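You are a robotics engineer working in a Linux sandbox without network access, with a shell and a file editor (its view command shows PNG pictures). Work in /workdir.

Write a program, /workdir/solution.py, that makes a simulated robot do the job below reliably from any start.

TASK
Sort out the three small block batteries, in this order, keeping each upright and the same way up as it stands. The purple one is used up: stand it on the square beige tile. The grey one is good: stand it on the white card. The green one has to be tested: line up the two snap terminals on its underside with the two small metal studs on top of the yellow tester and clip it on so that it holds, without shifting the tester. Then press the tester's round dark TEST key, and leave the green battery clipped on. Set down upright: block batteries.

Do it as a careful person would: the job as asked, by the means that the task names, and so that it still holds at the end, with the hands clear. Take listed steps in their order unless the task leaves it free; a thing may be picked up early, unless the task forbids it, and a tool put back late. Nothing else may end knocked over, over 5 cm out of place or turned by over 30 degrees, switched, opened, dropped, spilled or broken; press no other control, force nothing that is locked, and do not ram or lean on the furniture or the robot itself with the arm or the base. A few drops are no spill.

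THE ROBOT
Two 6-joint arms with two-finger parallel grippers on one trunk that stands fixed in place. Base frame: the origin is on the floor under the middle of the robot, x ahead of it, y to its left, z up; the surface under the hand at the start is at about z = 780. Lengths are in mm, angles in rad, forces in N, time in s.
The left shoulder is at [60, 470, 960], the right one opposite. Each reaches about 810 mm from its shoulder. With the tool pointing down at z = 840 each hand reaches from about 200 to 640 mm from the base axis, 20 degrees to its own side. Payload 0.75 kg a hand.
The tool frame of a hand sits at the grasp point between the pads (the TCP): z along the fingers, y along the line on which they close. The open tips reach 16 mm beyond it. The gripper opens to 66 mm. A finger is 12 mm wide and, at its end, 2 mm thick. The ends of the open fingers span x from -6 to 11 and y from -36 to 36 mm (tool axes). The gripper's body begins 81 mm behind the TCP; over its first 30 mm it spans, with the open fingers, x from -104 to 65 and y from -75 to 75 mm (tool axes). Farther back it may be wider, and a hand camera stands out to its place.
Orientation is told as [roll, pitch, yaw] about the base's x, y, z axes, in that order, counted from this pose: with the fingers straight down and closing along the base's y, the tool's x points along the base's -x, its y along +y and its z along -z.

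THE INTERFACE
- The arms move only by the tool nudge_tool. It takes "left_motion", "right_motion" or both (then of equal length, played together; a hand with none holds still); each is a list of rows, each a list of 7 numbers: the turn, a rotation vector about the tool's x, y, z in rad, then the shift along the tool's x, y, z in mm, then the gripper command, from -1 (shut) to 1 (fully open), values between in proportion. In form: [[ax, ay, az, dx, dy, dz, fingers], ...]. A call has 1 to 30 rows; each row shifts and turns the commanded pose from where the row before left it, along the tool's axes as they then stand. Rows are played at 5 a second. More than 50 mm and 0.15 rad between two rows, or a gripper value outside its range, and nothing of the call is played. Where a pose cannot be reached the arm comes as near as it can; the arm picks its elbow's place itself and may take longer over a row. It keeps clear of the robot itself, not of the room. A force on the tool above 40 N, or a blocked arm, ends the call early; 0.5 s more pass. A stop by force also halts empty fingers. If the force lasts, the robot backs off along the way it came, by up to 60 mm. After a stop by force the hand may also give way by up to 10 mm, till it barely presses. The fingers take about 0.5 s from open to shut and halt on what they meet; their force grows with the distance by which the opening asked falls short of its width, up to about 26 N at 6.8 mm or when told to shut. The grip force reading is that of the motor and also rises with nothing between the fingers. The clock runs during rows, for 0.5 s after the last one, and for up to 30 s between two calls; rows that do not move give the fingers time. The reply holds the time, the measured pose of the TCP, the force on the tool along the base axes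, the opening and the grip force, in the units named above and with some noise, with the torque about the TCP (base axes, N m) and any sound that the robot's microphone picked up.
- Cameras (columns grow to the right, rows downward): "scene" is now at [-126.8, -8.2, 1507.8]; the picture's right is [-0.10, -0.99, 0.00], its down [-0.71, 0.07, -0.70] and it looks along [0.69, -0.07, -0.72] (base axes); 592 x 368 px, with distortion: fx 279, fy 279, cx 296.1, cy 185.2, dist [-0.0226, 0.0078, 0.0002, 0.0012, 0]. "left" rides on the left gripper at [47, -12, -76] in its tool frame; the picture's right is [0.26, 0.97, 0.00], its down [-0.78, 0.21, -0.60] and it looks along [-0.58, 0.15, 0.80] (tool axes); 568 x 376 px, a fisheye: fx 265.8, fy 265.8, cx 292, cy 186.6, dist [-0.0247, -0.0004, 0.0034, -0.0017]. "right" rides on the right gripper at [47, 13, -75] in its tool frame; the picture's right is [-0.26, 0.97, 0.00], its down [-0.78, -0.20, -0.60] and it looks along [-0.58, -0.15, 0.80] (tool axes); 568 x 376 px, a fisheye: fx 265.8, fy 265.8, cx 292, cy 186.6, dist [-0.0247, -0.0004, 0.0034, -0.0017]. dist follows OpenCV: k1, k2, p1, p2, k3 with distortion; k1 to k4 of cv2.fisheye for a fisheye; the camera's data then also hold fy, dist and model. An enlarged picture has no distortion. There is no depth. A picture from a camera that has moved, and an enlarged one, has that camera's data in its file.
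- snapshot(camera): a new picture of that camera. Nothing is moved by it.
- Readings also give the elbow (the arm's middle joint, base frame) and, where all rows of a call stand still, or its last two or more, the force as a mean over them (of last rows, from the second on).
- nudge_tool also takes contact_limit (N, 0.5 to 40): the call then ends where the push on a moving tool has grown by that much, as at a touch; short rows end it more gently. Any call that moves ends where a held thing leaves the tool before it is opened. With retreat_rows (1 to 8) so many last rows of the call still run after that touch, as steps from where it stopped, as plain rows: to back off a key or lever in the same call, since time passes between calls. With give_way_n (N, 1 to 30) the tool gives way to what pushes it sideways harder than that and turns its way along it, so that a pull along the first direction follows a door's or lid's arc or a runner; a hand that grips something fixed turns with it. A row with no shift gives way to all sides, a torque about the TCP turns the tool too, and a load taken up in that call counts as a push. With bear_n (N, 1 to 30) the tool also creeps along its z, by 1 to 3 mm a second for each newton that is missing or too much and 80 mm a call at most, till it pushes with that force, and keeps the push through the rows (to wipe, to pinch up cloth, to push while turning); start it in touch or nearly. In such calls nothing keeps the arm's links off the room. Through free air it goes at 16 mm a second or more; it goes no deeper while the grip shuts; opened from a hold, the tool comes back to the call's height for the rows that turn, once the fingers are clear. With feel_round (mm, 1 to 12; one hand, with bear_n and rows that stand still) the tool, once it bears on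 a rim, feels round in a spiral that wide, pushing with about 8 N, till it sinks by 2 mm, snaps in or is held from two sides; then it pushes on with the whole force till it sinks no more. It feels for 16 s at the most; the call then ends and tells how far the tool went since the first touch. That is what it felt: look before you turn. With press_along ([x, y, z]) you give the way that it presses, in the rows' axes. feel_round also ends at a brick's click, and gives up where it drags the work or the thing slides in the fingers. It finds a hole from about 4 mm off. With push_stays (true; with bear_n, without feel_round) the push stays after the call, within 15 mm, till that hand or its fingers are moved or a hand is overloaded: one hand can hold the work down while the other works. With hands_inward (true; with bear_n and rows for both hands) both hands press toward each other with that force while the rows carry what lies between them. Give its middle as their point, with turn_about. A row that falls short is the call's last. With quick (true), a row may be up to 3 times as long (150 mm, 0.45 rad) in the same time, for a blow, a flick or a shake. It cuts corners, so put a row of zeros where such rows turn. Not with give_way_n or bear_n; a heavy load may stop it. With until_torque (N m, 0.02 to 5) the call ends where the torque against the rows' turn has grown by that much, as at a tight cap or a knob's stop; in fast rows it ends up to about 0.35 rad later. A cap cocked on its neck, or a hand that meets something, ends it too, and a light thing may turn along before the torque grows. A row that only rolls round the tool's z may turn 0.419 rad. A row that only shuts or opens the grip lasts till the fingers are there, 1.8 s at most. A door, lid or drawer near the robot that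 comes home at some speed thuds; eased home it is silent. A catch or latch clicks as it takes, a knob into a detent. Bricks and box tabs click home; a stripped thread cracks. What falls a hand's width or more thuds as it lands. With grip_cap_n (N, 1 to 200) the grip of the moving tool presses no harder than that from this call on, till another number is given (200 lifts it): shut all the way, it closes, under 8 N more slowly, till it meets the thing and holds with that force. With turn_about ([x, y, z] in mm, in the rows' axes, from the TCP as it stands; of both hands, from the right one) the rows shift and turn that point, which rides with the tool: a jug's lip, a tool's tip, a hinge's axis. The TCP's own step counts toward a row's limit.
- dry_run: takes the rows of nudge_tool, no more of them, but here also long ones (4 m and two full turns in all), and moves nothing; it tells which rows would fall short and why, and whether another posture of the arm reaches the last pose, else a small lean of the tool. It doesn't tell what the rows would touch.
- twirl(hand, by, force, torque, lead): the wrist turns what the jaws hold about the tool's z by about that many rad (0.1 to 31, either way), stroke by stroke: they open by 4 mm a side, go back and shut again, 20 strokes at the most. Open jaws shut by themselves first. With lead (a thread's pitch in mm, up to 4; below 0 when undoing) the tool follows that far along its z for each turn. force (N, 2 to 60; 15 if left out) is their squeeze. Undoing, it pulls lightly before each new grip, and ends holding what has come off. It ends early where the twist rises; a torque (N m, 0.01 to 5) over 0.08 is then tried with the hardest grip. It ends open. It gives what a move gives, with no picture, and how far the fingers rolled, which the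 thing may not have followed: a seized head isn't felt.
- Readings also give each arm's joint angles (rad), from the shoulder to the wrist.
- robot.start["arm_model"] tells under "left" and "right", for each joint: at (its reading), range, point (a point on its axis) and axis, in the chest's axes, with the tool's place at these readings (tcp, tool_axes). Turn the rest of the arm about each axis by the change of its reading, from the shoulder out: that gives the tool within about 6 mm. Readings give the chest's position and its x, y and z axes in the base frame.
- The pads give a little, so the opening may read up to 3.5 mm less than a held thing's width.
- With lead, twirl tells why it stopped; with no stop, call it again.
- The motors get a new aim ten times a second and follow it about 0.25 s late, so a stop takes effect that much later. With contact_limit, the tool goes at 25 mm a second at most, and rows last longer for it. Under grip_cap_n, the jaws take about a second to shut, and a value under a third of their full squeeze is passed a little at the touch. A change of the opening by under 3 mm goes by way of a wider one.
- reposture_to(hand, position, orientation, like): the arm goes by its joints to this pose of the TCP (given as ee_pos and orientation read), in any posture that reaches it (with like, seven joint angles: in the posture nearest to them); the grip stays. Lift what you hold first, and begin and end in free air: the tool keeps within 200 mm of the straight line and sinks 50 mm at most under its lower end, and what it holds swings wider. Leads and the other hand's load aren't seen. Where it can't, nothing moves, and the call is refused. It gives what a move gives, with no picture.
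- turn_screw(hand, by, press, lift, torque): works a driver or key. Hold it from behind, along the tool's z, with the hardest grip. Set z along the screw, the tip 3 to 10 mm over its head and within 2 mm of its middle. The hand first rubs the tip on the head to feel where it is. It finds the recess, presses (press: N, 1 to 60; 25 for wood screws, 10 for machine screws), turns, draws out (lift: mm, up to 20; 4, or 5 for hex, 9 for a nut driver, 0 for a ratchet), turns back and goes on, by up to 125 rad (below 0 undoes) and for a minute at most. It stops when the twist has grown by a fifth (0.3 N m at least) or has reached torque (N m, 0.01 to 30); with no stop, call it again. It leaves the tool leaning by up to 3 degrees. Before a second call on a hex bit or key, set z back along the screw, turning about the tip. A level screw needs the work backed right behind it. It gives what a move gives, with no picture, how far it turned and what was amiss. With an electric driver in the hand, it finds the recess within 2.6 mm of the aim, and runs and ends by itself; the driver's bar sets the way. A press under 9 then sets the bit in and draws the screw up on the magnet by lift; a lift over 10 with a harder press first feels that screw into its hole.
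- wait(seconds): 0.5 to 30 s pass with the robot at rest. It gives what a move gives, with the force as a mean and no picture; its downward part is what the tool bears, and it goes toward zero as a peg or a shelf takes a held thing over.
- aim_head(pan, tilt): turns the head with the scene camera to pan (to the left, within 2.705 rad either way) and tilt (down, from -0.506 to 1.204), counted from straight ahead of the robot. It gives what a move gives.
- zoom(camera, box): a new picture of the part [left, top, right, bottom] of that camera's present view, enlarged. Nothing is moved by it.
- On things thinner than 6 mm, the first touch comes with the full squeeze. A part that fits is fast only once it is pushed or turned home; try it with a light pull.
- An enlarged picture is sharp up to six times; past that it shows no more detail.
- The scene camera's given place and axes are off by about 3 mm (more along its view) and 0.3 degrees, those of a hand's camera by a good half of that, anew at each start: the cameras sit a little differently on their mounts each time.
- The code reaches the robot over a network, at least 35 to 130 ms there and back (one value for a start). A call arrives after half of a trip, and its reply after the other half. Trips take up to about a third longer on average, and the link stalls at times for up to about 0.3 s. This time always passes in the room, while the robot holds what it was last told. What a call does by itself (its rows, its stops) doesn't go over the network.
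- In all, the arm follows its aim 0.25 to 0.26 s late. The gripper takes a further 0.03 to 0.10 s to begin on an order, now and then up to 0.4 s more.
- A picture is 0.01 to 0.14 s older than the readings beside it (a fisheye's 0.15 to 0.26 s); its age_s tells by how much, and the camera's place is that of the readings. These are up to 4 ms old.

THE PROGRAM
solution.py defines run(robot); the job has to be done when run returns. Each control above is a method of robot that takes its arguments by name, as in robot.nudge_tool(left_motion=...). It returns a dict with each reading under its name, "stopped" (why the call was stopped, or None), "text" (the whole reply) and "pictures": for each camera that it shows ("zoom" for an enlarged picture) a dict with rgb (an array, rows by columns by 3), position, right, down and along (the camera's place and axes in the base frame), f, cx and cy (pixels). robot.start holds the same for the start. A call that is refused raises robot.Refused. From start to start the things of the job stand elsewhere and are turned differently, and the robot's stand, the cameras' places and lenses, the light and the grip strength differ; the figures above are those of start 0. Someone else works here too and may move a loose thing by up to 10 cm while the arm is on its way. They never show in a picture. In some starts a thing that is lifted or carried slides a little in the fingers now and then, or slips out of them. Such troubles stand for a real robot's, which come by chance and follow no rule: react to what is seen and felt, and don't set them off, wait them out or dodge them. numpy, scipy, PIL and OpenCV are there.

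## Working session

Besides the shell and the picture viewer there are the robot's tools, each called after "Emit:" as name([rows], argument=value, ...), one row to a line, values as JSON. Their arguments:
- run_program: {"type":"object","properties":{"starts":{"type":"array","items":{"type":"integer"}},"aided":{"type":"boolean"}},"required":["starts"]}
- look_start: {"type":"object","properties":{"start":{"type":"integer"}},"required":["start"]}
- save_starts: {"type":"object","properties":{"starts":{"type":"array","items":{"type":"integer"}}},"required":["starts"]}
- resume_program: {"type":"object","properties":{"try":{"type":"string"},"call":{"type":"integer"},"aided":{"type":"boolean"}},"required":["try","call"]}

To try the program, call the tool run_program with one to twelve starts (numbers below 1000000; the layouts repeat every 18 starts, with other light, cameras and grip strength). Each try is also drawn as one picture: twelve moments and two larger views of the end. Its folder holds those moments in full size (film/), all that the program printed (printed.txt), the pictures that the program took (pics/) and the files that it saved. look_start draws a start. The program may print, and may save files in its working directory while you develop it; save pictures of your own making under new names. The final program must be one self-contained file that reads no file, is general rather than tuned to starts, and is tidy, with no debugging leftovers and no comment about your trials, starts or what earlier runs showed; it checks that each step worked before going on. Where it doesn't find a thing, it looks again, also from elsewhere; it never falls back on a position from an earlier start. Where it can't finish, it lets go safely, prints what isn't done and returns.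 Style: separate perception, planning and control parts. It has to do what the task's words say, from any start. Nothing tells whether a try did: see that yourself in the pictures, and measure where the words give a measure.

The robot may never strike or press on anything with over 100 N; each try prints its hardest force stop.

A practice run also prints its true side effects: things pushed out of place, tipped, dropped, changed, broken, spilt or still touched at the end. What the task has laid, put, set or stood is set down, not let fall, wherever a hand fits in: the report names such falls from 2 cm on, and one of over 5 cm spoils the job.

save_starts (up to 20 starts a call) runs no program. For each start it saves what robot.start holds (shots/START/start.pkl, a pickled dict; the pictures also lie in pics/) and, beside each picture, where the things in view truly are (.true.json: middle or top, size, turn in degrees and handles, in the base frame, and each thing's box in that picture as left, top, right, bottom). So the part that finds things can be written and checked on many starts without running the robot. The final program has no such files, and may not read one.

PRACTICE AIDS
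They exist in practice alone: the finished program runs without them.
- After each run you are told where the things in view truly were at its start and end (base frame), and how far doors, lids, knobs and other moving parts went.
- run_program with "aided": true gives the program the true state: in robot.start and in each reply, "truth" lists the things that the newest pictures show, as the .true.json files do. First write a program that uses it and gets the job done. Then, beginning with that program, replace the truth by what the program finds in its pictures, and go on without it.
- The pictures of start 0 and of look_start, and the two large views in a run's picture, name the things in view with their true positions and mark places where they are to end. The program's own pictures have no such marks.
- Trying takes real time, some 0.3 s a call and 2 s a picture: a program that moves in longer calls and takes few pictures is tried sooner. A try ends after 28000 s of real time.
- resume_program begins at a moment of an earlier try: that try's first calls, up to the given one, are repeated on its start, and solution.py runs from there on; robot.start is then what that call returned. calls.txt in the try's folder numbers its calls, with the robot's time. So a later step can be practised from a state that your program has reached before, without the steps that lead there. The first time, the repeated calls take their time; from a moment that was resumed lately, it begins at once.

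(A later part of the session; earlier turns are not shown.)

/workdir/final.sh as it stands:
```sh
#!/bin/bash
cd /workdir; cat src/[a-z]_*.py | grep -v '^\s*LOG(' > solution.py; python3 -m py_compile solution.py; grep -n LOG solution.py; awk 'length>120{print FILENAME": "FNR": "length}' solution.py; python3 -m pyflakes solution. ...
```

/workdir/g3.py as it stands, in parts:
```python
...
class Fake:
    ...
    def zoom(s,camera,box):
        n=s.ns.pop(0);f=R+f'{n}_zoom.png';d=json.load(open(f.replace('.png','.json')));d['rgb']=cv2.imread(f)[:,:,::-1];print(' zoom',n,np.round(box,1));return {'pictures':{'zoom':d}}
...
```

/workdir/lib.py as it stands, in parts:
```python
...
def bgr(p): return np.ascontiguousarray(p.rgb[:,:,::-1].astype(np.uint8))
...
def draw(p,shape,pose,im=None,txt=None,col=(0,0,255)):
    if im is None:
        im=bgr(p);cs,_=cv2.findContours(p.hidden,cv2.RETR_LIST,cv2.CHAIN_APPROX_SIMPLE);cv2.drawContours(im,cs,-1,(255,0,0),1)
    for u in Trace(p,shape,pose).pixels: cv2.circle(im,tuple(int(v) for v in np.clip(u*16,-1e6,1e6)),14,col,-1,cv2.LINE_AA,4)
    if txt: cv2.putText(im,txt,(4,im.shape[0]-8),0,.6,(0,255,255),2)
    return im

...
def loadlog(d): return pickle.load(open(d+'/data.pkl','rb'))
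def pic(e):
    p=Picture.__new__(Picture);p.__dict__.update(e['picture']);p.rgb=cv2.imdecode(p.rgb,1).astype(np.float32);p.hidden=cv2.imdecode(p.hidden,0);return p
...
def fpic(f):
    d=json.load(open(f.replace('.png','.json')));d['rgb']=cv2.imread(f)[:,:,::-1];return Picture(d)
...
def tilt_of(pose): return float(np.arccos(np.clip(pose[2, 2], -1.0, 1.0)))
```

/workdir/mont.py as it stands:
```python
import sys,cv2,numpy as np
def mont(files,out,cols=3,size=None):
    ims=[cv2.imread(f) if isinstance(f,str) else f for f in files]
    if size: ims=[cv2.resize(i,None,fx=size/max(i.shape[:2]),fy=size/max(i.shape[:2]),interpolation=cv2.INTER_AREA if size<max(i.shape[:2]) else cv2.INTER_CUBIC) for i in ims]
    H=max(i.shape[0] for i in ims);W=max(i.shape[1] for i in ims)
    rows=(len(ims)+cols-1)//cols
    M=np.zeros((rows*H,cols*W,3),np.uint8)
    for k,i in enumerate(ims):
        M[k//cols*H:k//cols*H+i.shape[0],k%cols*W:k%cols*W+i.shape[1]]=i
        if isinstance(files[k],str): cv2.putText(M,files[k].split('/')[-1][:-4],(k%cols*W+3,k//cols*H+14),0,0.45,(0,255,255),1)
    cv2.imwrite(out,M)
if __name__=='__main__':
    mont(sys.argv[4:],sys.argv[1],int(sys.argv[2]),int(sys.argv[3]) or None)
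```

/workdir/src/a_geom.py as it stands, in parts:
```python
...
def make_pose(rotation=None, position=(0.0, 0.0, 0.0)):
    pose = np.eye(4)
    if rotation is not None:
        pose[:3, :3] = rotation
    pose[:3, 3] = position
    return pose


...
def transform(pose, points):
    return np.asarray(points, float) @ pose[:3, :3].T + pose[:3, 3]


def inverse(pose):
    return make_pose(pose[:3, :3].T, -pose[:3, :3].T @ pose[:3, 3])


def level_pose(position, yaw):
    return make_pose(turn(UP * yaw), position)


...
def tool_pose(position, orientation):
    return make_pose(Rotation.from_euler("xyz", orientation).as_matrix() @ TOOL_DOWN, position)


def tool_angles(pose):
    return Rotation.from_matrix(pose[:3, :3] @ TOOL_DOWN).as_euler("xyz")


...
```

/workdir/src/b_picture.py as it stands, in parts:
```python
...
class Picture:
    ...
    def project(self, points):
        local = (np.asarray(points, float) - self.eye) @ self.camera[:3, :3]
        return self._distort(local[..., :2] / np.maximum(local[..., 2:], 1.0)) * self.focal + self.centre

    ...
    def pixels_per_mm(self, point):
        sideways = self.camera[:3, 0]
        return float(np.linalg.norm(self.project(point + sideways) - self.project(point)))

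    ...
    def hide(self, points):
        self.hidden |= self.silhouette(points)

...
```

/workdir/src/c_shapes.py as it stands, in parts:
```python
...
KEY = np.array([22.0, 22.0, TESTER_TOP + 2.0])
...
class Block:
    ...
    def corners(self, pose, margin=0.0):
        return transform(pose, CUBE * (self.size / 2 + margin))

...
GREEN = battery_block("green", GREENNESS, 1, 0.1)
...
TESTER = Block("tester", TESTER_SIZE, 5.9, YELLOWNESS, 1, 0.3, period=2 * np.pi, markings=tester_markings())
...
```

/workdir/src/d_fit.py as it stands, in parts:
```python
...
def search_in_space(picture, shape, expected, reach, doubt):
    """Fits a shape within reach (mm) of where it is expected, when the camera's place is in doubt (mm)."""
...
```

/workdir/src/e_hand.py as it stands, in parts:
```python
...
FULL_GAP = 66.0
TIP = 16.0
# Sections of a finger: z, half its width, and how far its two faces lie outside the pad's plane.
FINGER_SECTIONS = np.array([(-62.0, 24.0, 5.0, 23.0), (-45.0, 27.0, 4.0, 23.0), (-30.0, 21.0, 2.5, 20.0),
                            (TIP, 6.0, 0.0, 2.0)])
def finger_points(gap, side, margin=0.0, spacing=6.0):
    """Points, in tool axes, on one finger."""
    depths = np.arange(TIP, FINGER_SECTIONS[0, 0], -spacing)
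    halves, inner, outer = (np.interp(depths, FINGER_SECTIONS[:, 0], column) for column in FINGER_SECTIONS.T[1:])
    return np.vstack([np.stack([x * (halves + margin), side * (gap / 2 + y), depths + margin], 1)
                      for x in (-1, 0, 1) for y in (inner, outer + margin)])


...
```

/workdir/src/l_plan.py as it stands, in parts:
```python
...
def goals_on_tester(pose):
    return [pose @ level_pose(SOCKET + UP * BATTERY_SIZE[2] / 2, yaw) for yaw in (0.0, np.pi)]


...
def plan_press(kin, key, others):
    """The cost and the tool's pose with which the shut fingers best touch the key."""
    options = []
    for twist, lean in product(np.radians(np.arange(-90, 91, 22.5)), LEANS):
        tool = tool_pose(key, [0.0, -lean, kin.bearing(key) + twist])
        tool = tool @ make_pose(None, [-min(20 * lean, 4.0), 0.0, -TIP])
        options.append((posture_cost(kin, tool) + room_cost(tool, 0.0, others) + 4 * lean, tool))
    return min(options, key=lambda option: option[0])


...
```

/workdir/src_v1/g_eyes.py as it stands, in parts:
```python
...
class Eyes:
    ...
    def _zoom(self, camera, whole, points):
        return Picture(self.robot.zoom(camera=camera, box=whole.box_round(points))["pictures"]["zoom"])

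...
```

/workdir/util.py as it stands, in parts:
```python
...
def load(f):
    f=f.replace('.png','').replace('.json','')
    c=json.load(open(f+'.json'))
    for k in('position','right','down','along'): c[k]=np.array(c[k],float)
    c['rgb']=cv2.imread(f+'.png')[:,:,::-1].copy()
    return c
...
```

Emit:
resume_program(try="021_start76", call=188, aided=true)

```text
start 76: the program ran to its end; ended at 234 s after 2 calls; force stops 0; side effects: tester is still touched; test key is still touched; picture: runs/023_start76/film.png
truly, at the start (base frame, mm): purple block battery middle [509.0, 91.0, 803.0], turned -70.0 degrees; ceramic tile middle [467.0, 300.0, 784.0], turned 39.0 degrees; grey block battery middle [441.0, -228.0, 803.0], turned -83.0 degrees; job card middle [377.0, -375.0, 780.0], turned -114.0 degrees; fuse and battery tester middle [462.0, -25.0, 795.0], turned -36.0 degrees; test key middle [493.0, -20.0, 806.0], slid to -0.0 (shut 0.0, open 2.0); green block battery middle [510.0, -160.0, 803.0], turned 180.0 degrees; sleeved earth link middle [651.0, 63.0, 783.0], turned -161.0 degrees; spare heat sink middle [630.0, 260.0, 791.0], turned -90.0 degrees; tuner board middle [670.0, 146.0, 786.0], turned 180.0 degrees
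truly, at the end (base frame, mm): purple block battery middle [469.0, 299.0, 811.0], turned -40.0 degrees; ceramic tile middle [467.0, 300.0, 784.0], turned 39.0 degrees; grey block battery middle [377.0, -376.0, 804.0], turned -80.0 degrees; job card middle [377.0, -375.0, 780.0], turned -114.0 degrees; fuse and battery tester middle [462.0, -25.0, 795.0], turned -35.0 degrees; test key middle [493.0, -19.0, 805.0], slid to 1.1 (shut 0.0, open 2.0); green block battery middle [425.0, -34.0, 830.0], turned 145.0 degrees; sleeved earth link middle [651.0, 63.0, 783.0], turned -161.0 degrees; tuner board middle [670.0, 146.0, 786.0], turned 180.0 degrees; brass wool pot middle [760.0, -50.0, 800.0], turned 180.0 degrees; solder reel middle [744.0, 40.0, 813.0], turned 180.0 degrees; relay board middle [680.0, -240.0, 788.0], turned 166.0 degrees; spare heat sink middle [630.0, 260.0, 791.0], turned -90.0 degrees; iron stand middle [850.0, -20.0, 808.0], turned 180.0 degrees; board holder jaw middle [820.0, -179.0, 822.0], slid to -0.0 (shut 0.0, open 22.0); soldering iron middle [850.0, -15.0, 825.0], turned -90.0 degrees
truly, parts that move: test key slides from 0 (shut) to 2 (open) mm: -0 at the start, -0 to 1.1 on the way, 1.1 at the end; board holder jaw slides from 0 (shut) to 22 (open) mm: -0 at the start, -0 to -0 on the way, -0 at the end
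time_s: 233.7
left_ee_pos: [332.3, 612.3, 994.7]
left_orientation: [0.03, 0.031, -0.014]
left_contact_force: [-0.9, 0.1, -0.9]
left_ft_torque: [0.01, -0.01, 0.02]
left_finger_gap: 49.9
left_gripper_force: 0.0
left_joint angles: [-0.456, -0.136, 0.0, 1.944, -0.042, 1.347, -0.461]
left_elbow: [77.1, 477.9, 1265.0]
right_ee_pos: [492.2, -29.0, 822.1]
right_orientation: [0.033, -0.431, 1.119]
right_contact_force: [-5.7, -7.1, 12.5]
right_ft_torque: [0.29, -0.29, -0.07]
right_finger_gap: 0.0
right_gripper_force: 20.4
right_joint angles: [0.735, 0.841, 0.0, 1.114, 0.262, 0.815, -0.538]
right_elbow: [255.0, -293.9, 1116.0]
right joints allow a turn about the tool's z of: [3.491, -2.443]
chest position: [-0.3, -0.2, 959.9]
chest axes: [[1.0, 0.0, 0.0002], [0.0, 1.0, 0.0], [-0.0002, 0.0, 1.0]]
head pan, tilt: [-0.119, 0.92]
[{'name': 'fuse and battery tester', 'centre': [462.0, -25.0, 795.0], 'size': [90.0, 110.0, 30.0], 'yaw': -35.0, 'tilt': 0, 'foot_top_z': [780.0, 810.0]}, {'name': 'test key', 'centre': [493.0, -19.0, 805.0], 'handles': [[493.0, -19.0, 807.0]], 'moves': 'slides', 'axis': [0.0, 0.0, -1.0], 'now': 1.1, 'shut_open': [0.0, 2.0]}]
[{'name': 'fuse and battery tester', 'centre': [462.0, -25.0, 795.0], 'size': [90.0, 110.0, 30.0], 'yaw': -35.0, 'tilt': 0, 'foot_top_z': [780.0, 810.0]}, {'name': 'test key', 'centre': [493.0, -19.0, 805.0], 'handles': [[493.0, -19.0, 807.0]], 'moves': 'slides', 'axis': [0.0, 0.0, -1.0], 'now': 1.1, 'shut_open': [0.0, 2.0]}]
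```

```bash
cd /workdir && cp final_v2.py solution.py && ls runs | tail -2
```

```text
022_start76
023_start76
```

```bash
cd /workdir && ls runs/023_start76/pics; python3 - <<'E'
from PIL import Image
import glob
fs=sorted(glob.glob('runs/023_start76/pics/*zoom.png'))[-2:]
W=Image.new('RGB',(1400,700))
for i,f in enumerate(fs):
    im=Image.open(f).convert('RGB');k=698/max(im.size);W.paste(im.resize((int(im.width*k),int(im.height*k))),(i*700,0))
W.save('pics/m.png')
E
```

```text
217_zoom.json
217_zoom.png
218_zoom.json
218_zoom.png
```

View /workdir/pics/m.png

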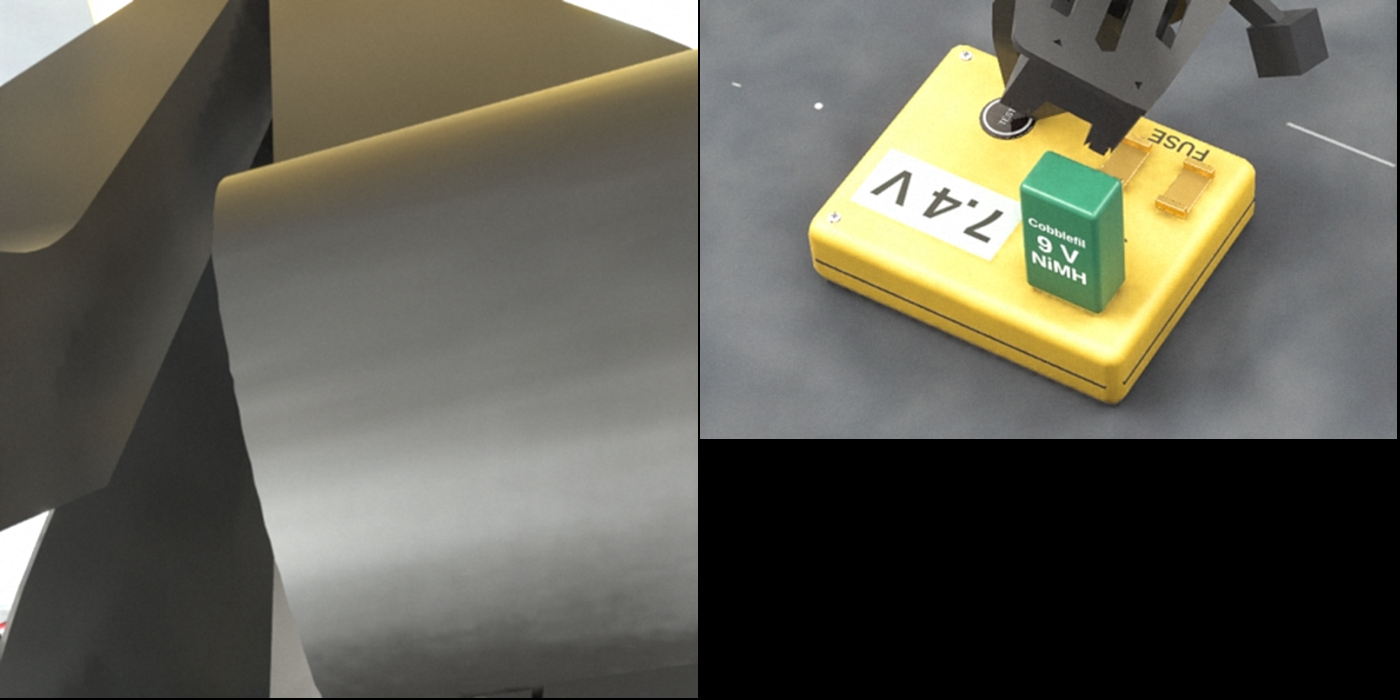

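```bash
cd /workdir && cat > solution.py <<'E'
def run(robot):
    robot.zoom(camera="right", box=[227, 70, 347, 170])
    robot.zoom(camera="scene", box=[265, 152, 290, 172])
E
```

```text
(no output)
```

Emit:
resume_program(try="021_start76", call=188, aided=true)

```text
start 76: the program ran to its end; ended at 234 s after 2 calls; force stops 0; side effects: tester is still touched; test key is still touched; picture: runs/024_start76/film.png
truly, at the start (base frame, mm): purple block battery middle [509.0, 91.0, 803.0], turned -70.0 degrees; ceramic tile middle [467.0, 300.0, 784.0], turned 39.0 degrees; grey block battery middle [441.0, -228.0, 803.0], turned -83.0 degrees; job card middle [377.0, -375.0, 780.0], turned -114.0 degrees; fuse and battery tester middle [462.0, -25.0, 795.0], turned -36.0 degrees; test key middle [493.0, -20.0, 806.0], slid to -0.0 (shut 0.0, open 2.0); green block battery middle [510.0, -160.0, 803.0], turned 180.0 degrees; sleeved earth link middle [651.0, 63.0, 783.0], turned -161.0 degrees; spare heat sink middle [630.0, 260.0, 791.0], turned -90.0 degrees; tuner board middle [670.0, 146.0, 786.0], turned 180.0 degrees
truly, at the end (base frame, mm): purple block battery middle [469.0, 299.0, 811.0], turned -40.0 degrees; ceramic tile middle [467.0, 300.0, 784.0], turned 39.0 degrees; grey block battery middle [377.0, -376.0, 804.0], turned -80.0 degrees; job card middle [377.0, -375.0, 780.0], turned -114.0 degrees; fuse and battery tester middle [462.0, -25.0, 795.0], turned -35.0 degrees; test key middle [493.0, -19.0, 805.0], slid to 1.1 (shut 0.0, open 2.0); green block battery middle [425.0, -34.0, 830.0], turned 145.0 degrees; sleeved earth link middle [651.0, 63.0, 783.0], turned -161.0 degrees; tuner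 board middle [670.0, 146.0, 786.0], turned 180.0 degrees; brass wool pot middle [760.0, -50.0, 800.0], turned 180.0 degrees; solder reel middle [744.0, 40.0, 813.0], turned 180.0 degrees; spare heat sink middle [630.0, 260.0, 791.0], turned -90.0 degrees; iron stand middle [850.0, -20.0, 808.0], turned 180.0 degrees; board holder jaw middle [820.0, -179.0, 822.0], slid to -0.0 (shut 0.0, open 22.0); soldering iron middle [850.0, -15.0, 825.0], turned -90.0 degrees; board holder middle [820.0, -230.0, 800.0], turned 180.0 degrees
truly, parts that move: test key slides from 0 (shut) to 2 (open) mm: -0 at the start, -0 to 1.1 on the way, 1.1 at the end; board holder jaw slides from 0 (shut) to 22 (open) mm: -0 at the start, -0 to -0 on the way, -0 at the end
```

```bash
cd /workdir && cp final_v2.py solution.py && python3 - <<'E'
from PIL import Image
import glob
d=sorted(glob.glob('runs/02*_start76'))[-1]
fs=sorted(glob.glob(d+'/pics/*zoom.png'))[-2:]
W=Image.new('RGB',(1400,600))
for i,f in enumerate(fs):
    im=Image.open(f).convert('RGB');k=698/max(im.size);W.paste(im.resize((int(im.width*k),int(im.height*k))),(i*700,0))
W.save('pics/m.png');print(fs)
E
```

```text
['runs/024_start76/pics/218_zoom.png', 'runs/024_start76/pics/219_zoom.png']
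```

View /workdir/pics/m.png

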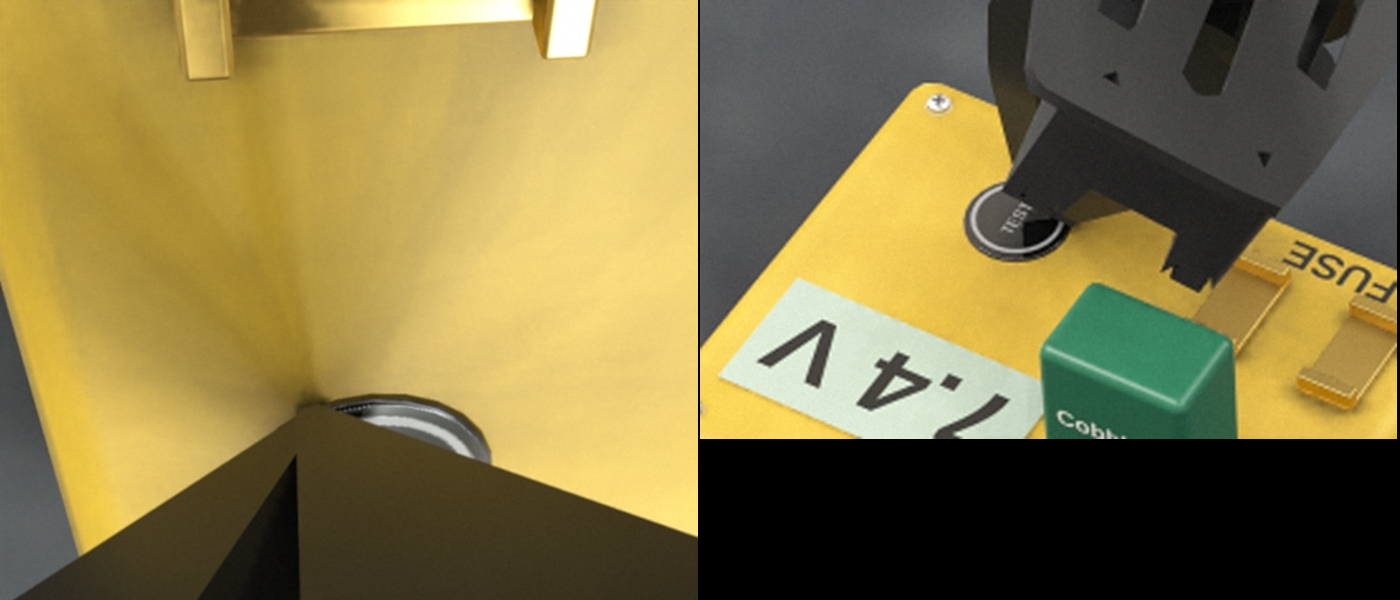

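```bash
cd /workdir && cat > g8.py <<'E'
from lib import *
R='runs/021_start76/pics/'
p3=fpic('runs/024_start76/pics/218_zoom.png')
reading3=tool_pose([492.2,-29.0,822.1],[0.033,-0.431,1.119])
mount=inverse(reading3)@p3.camera
print('mount',mount[:3,3])
T=level_pose([462,-25,793],np.radians(-35.5));G=goals_on_tester(T)[0]
ims=[]
for n in (196,202):
    p=fpic(R+f'{n}_zoom.png');reading=p.camera@inverse(mount)
    for side in (-1,1): p.hide(transform(reading,finger_points(0.0,side,margin=1.5)))
    best=None
    E=T if n==196 else F
    p.hide(GREEN.corners(goals_on_tester(E)[0],4))
    fit=search_in_space(p,TESTER,E,22.0 if n==196 else 8.0,12.0 if n==196 else 2.0);F=fit.pose
    print(n,'reading',reading[:3,3],tool_angles(reading),'support',fit.support,fit.in_view,'key',transform(F,KEY),'tilt',np.degrees(tilt_of(F)),'corner',transform(reading,[6,0,16]))
    ims.append(draw(p,TESTER,F))
print('final corner',transform(reading3,[6,0,16]))
key=transform(F,KEY)
im=draw(p3,TESTER,F);u=p3.project(transform(reading3,[6,0,16]));cv2.circle(im,tuple(int(v) for v in u),5,(0,255,0),-1);ims.append(im)
mont(ims,'pics/m.png',3,560)
E
python3 g8.py
```

```text
mount [ 46.61  13.46 -76.17]
196 reading [491.46 -27.42 887.14] [-0.02 -0.43  1.14] support 1.0 0.6052631578947368 key [490.94 -25.37 809.25] tilt 1.9717053835960925 corner [492.33 -26.45 870.1 ]
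202 reading [493.84 -26.66 838.61] [ 0.03 -0.44  1.11] support 1.0 0.40058479532163743 key [491.84 -24.67 808.54] tilt 2.0653676723995478 corner [493.97 -25.23 821.58]
final corner [492.26 -27.66 805.06]
```

View /workdir/pics/m.png

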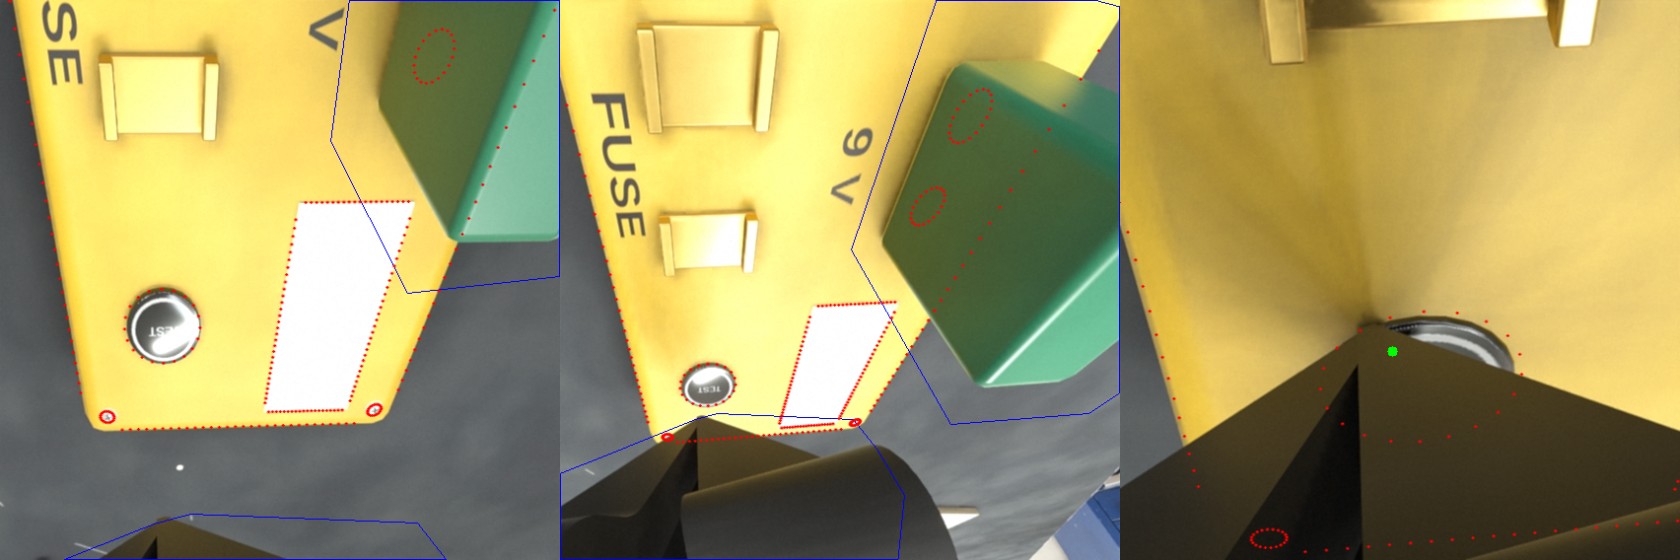

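```bash
cd /workdir && cat > g9.py <<'E'
from lib import *
import re
nominal={'left':np.array([47,-12,-76.]),'right':np.array([47,13,-75.])}
rows=[];ims=[]
for d in sorted(glob.glob('runs/01[47]_*')):
    if not os.path.exists(d+'/data.pkl'): continue
    L=loadlog(d)['log'];ks=[i for i,e in enumerate(L) if e['tag']=='key']
    if not ks: continue
    k=ks[0];look=[e for e in L[:k] if e['tag']=='look'][-1];e=[e for e in L[:k] if 'picture' in e][-1]
    p=pic(e);pose=e.get('pose',None)
    tool=e['reading'] if 'reading' in e else None
    if not rows: print({a:type(b).__name__ for a,b in e.items()})
    rows.append((d,look,e,L[k]))
print(len(rows))
pickle.dump(rows,open('pics/g9.pkl','wb'))
E
python3 g9.py; grep -n "LOG" src/g_eyes.py src/p_arm.py
```

```text
{'tag': 'str', 'call': 'int', 'picture': 'dict', 'shape': 'str', 'fit': 'dict', 'expected': 'ndarray', 'reading': 'ndarray'}
24
src/g_eyes.py:110:        LOG("from_hand", picture=picture, shape=shape, fit=fit, expected=pose, reading=arm.pose)
src/g_eyes.py:119:        LOG("in_hand", picture=picture, shape=shape, fit=fit, expected=expected, reading=arm.pose)
src/p_arm.py:84:            LOG("send", arm=self)
src/p_arm.py:132:        LOG("miss", miss=difference(self.reading, target))
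src/p_arm.py:174:            LOG("press", miss=difference(line, self.reading), pushing=self.pushing)
```

```bash
cd /workdir && cat > g10.py <<'E'
from lib import *
rows=pickle.load(open('pics/g9.pkl','rb'));ims=[];out=[]
for d,look,e,k in rows:
    p=pic(e);tool=e['reading'];c=transform(tool,[6,0,16]);u=p.project(c);s=p.pixels_per_mm(c)
    im=bgr(p);r=int(12*s);x,y=int(u[0]),int(u[1])
    pad=cv2.copyMakeBorder(im,r,r,r,r,cv2.BORDER_CONSTANT,value=(255,0,0))
    if not(0<=x<p.width and 0<=y<p.height+r-5): print(d,'tip out of view');continue
    pad=cv2.copyMakeBorder(im,3*r,3*r,3*r,3*r,cv2.BORDER_CONSTANT,value=(255,0,0))
    crop=cv2.resize(pad[y+2*r:y+4*r,x+2*r:x+4*r],(240,240))
    for xx,col in((6,(0,255,0)),(9,(0,0,255))):
        v=(p.project(transform(tool,[xx,0,16]))-u)/r*120+120;cv2.circle(crop,(int(v[0]),int(v[1])),3,col,-1)
    cv2.putText(crop,'%s %s %d'%(d[-2:],look['side'][0],np.degrees(tool_angles(tool)[1])),(3,14),0,.5,(255,0,255),1)
    ims.append(crop)
while len(ims)%6: ims.append(np.zeros((240,240,3),np.uint8))
cv2.imwrite('pics/m.png',np.vstack([np.hstack(ims[i:i+6]) for i in range(0,len(ims),6)]))
E
python3 g10.py
```

```text
(no output)
```

View /workdir/pics/m.png

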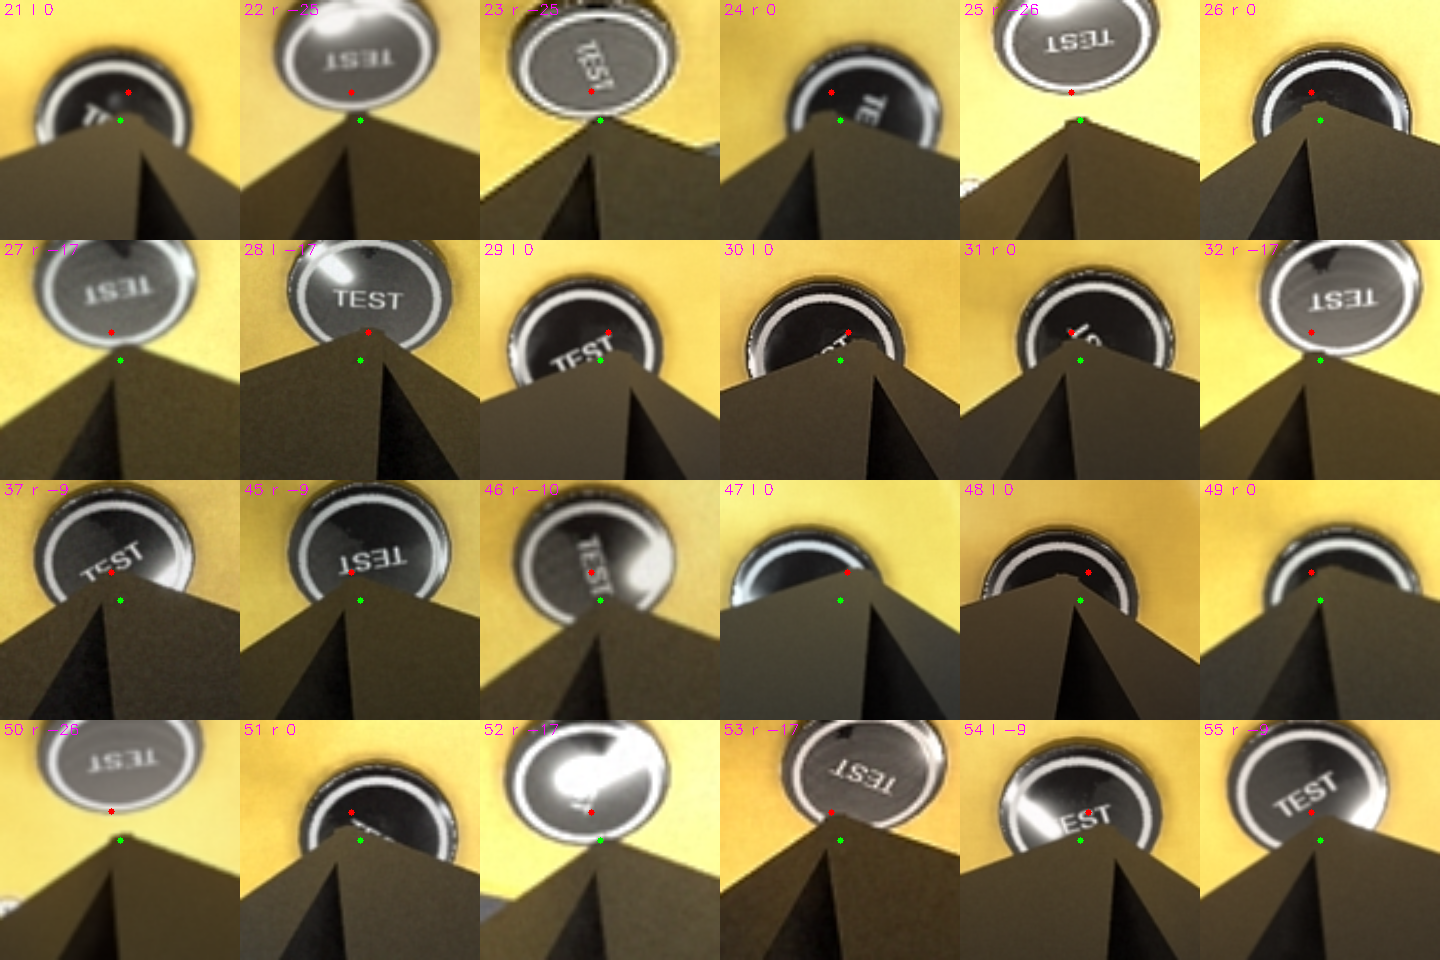

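```bash
cd /workdir && python3 - <<'E'
s=open('src/l_plan.py').read()
old='''    """The cost and the tool's pose with which the shut fingers best touch the key."""
'''
new='''    """The cost and the best pose for the shut fingers to touch the key's middle; when leaning, with a corner."""
'''
assert old in s;s=s.replace(old,new)
old="tool = tool @ make_pose(None, [-min(20 * lean, 4.0), 0.0, -TIP])"
new="tool = tool @ make_pose(None, [-TIP_CORNER if lean else 0.0, 0.0, -TIP])"
assert old in s;s=s.replace(old,new)
open('src/l_plan.py','w').write(s)
s=open('src/e_hand.py').read()
s=s.replace("TIP = 16.0\n","TIP = 16.0\nTIP_CORNER = 7.0            # along the tool's x\n",1)
open('src/e_hand.py','w').write(s)
E
./final.sh; cp solution.py final_v3.py; cat t8.py | head -40; timeout 500 python3 t8.py 2>&1 | tail -22
```

```text
from lib import *
import time
for d in sorted(glob.glob('runs/013*'))+sorted(glob.glob('runs/011*'))+sorted(glob.glob('runs/012_start[189]*')):
    D=loadlog(d);W={NM[k]:v for k,v in [e for e in D['log'] if e['tag']=='world'][0]['world'].items()}
    if len(W)<6: continue
    K={s:Kinematics(D['model'][s],make_pose(None,[0,0,960])) for s in('left','right')};out=d[-7:];t=time.time()
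    for b,goals in((PURPLE,goals_on(TILE,W[TILE])),(GREY,goals_on(CARD,W[CARD])),(GREEN,goals_on_tester(W[TESTER]))):
        O={s:p for s,p in W.items() if s is not b}
        (c,g),s=min(((plan_grasp(K[s],b,W[b],goals,O),s) for s in K),key=lambda o:o[0][0]);tool=W[b]@inverse(g.held)
        way=plan_carry(K[s],tool,g.held,g.goal,O)
        out+=' | %s c%.0f h%.0f l%.0f w%.0f g%.0f top%.0f n%d'%(s[0],c,tool[2,3]-W[b][2,3],np.degrees(tool_angles(tool)[1]),g.width,g.gap,max(w[2,3] for w in way)-tool[2,3],len(way));W[b]=g.goal
    print(out,'%.1fs'%(time.time()-t))
start11 | l c3 h5 l0 w17 g41 top30 n10 | r c5 h5 l0 w17 g41 top24 n16 | r c4 h5 l0 w26 g50 top49 n13 0.7s
start12 | l c2 h5 l0 w17 g41 top30 n12 | r c3 h5 l0 w17 g41 top24 n11 | r c6 h5 l-18 w26 g50 top49 n16 0.6s
start13 | l c3 h5 l-10 w17 g41 top30 n16 | r c3 h5 l0 w26 g50 top24 n14 | r c4 h5 l0 w26 g50 top49 n17 0.8s
start16 | l c2 h5 l0 w17 g41 top30 n18 | r c2 h5 l0 w17 g41 top24 n15 | r c5 h5 l0 w17 g41 top49 n7 0.7s
start17 | l c3 h5 l0 w26 g50 top30 n11 | r c3 h5 l0 w17 g41 top24 n8 | r c6 h5 l-26 w17 g41 top49 n14 0.6s
start18 | l c2 h5 l0 w17 g41 top30 n15 | r c3 h5 l0 w17 g41 top24 n11 | r c5 h5 l-18 w26 g50 top49 n12 0.6s
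start19 | l c3 h5 l0 w26 g50 top30 n12 | r c3 h5 l0 w26 g50 top24 n11 | r c5 h5 l-26 w17 g41 top49 n13 0.7s
start20 | l c3 h5 l0 w26 g50 top30 n17 | r c2 h5 l0 w17 g41 top24 n11 | r c3 h5 l0 w17 g41 top49 n19 0.6s
_start7 | l c3 h5 l0 w26 g50 top30 n17 | r c8 h5 l0 w26 g50 top58 n25 | r c4 h5 l-10 w17 g41 top49 n17 0.9s
_start1 | l c3 h5 l0 w26 g50 top30 n12 | r c3 h5 l0 w26 g50 top24 n11 | r c5 h5 l-26 w17 g41 top49 n13 0.6s
_start2 | l c3 h5 l0 w26 g50 top30 n17 | r c2 h5 l0 w17 g41 top24 n11 | r c4 h5 l0 w17 g41 top49 n19 0.6s
_start3 | l c2 h5 l0 w17 g41 top30 n13 | r c3 h5 l0 w26 g50 top24 n9 | r c3 h5 l0 w17 g41 top49 n19 0.7s
_start4 | l c5 h5 l-18 w26 g50 top30 n19 | r c2 h5 l0 w17 g41 top24 n15 | r c4 h5 l-10 w17 g41 top49 n14 0.7s
_start5 | l c4 h5 l-10 w26 g50 top30 n13 | r c3 h5 l0 w26 g50 top24 n17 | r c5 h5 l-18 w26 g50 top49 n9 0.6s
_start6 | l c2 h5 l0 w17 g41 top30 n16 | r c3 h5 l0 w26 g50 top24 n15 | r c4 h5 l0 w26 g50 top49 n10 0.7s
start10 | l c3 h5 l0 w17 g41 top30 n18 | r c2 h5 l0 w17 g41 top24 n9 | r c4 h5 l0 w26 g50 top49 n13 1.0s
_start8 | l c4 h5 l-18 w17 g41 top30 n19 | r c3 h5 l0 w26 g50 top24 n9 | r c4 h5 l0 w17 g41 top49 n12 0.7s
_start9 | l c4 h5 l-10 w17 g41 top30 n15 | r c2 h5 l0 w17 g41 top24 n14 | r c3 h5 l0 w17 g41 top49 n16 0.7s
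```

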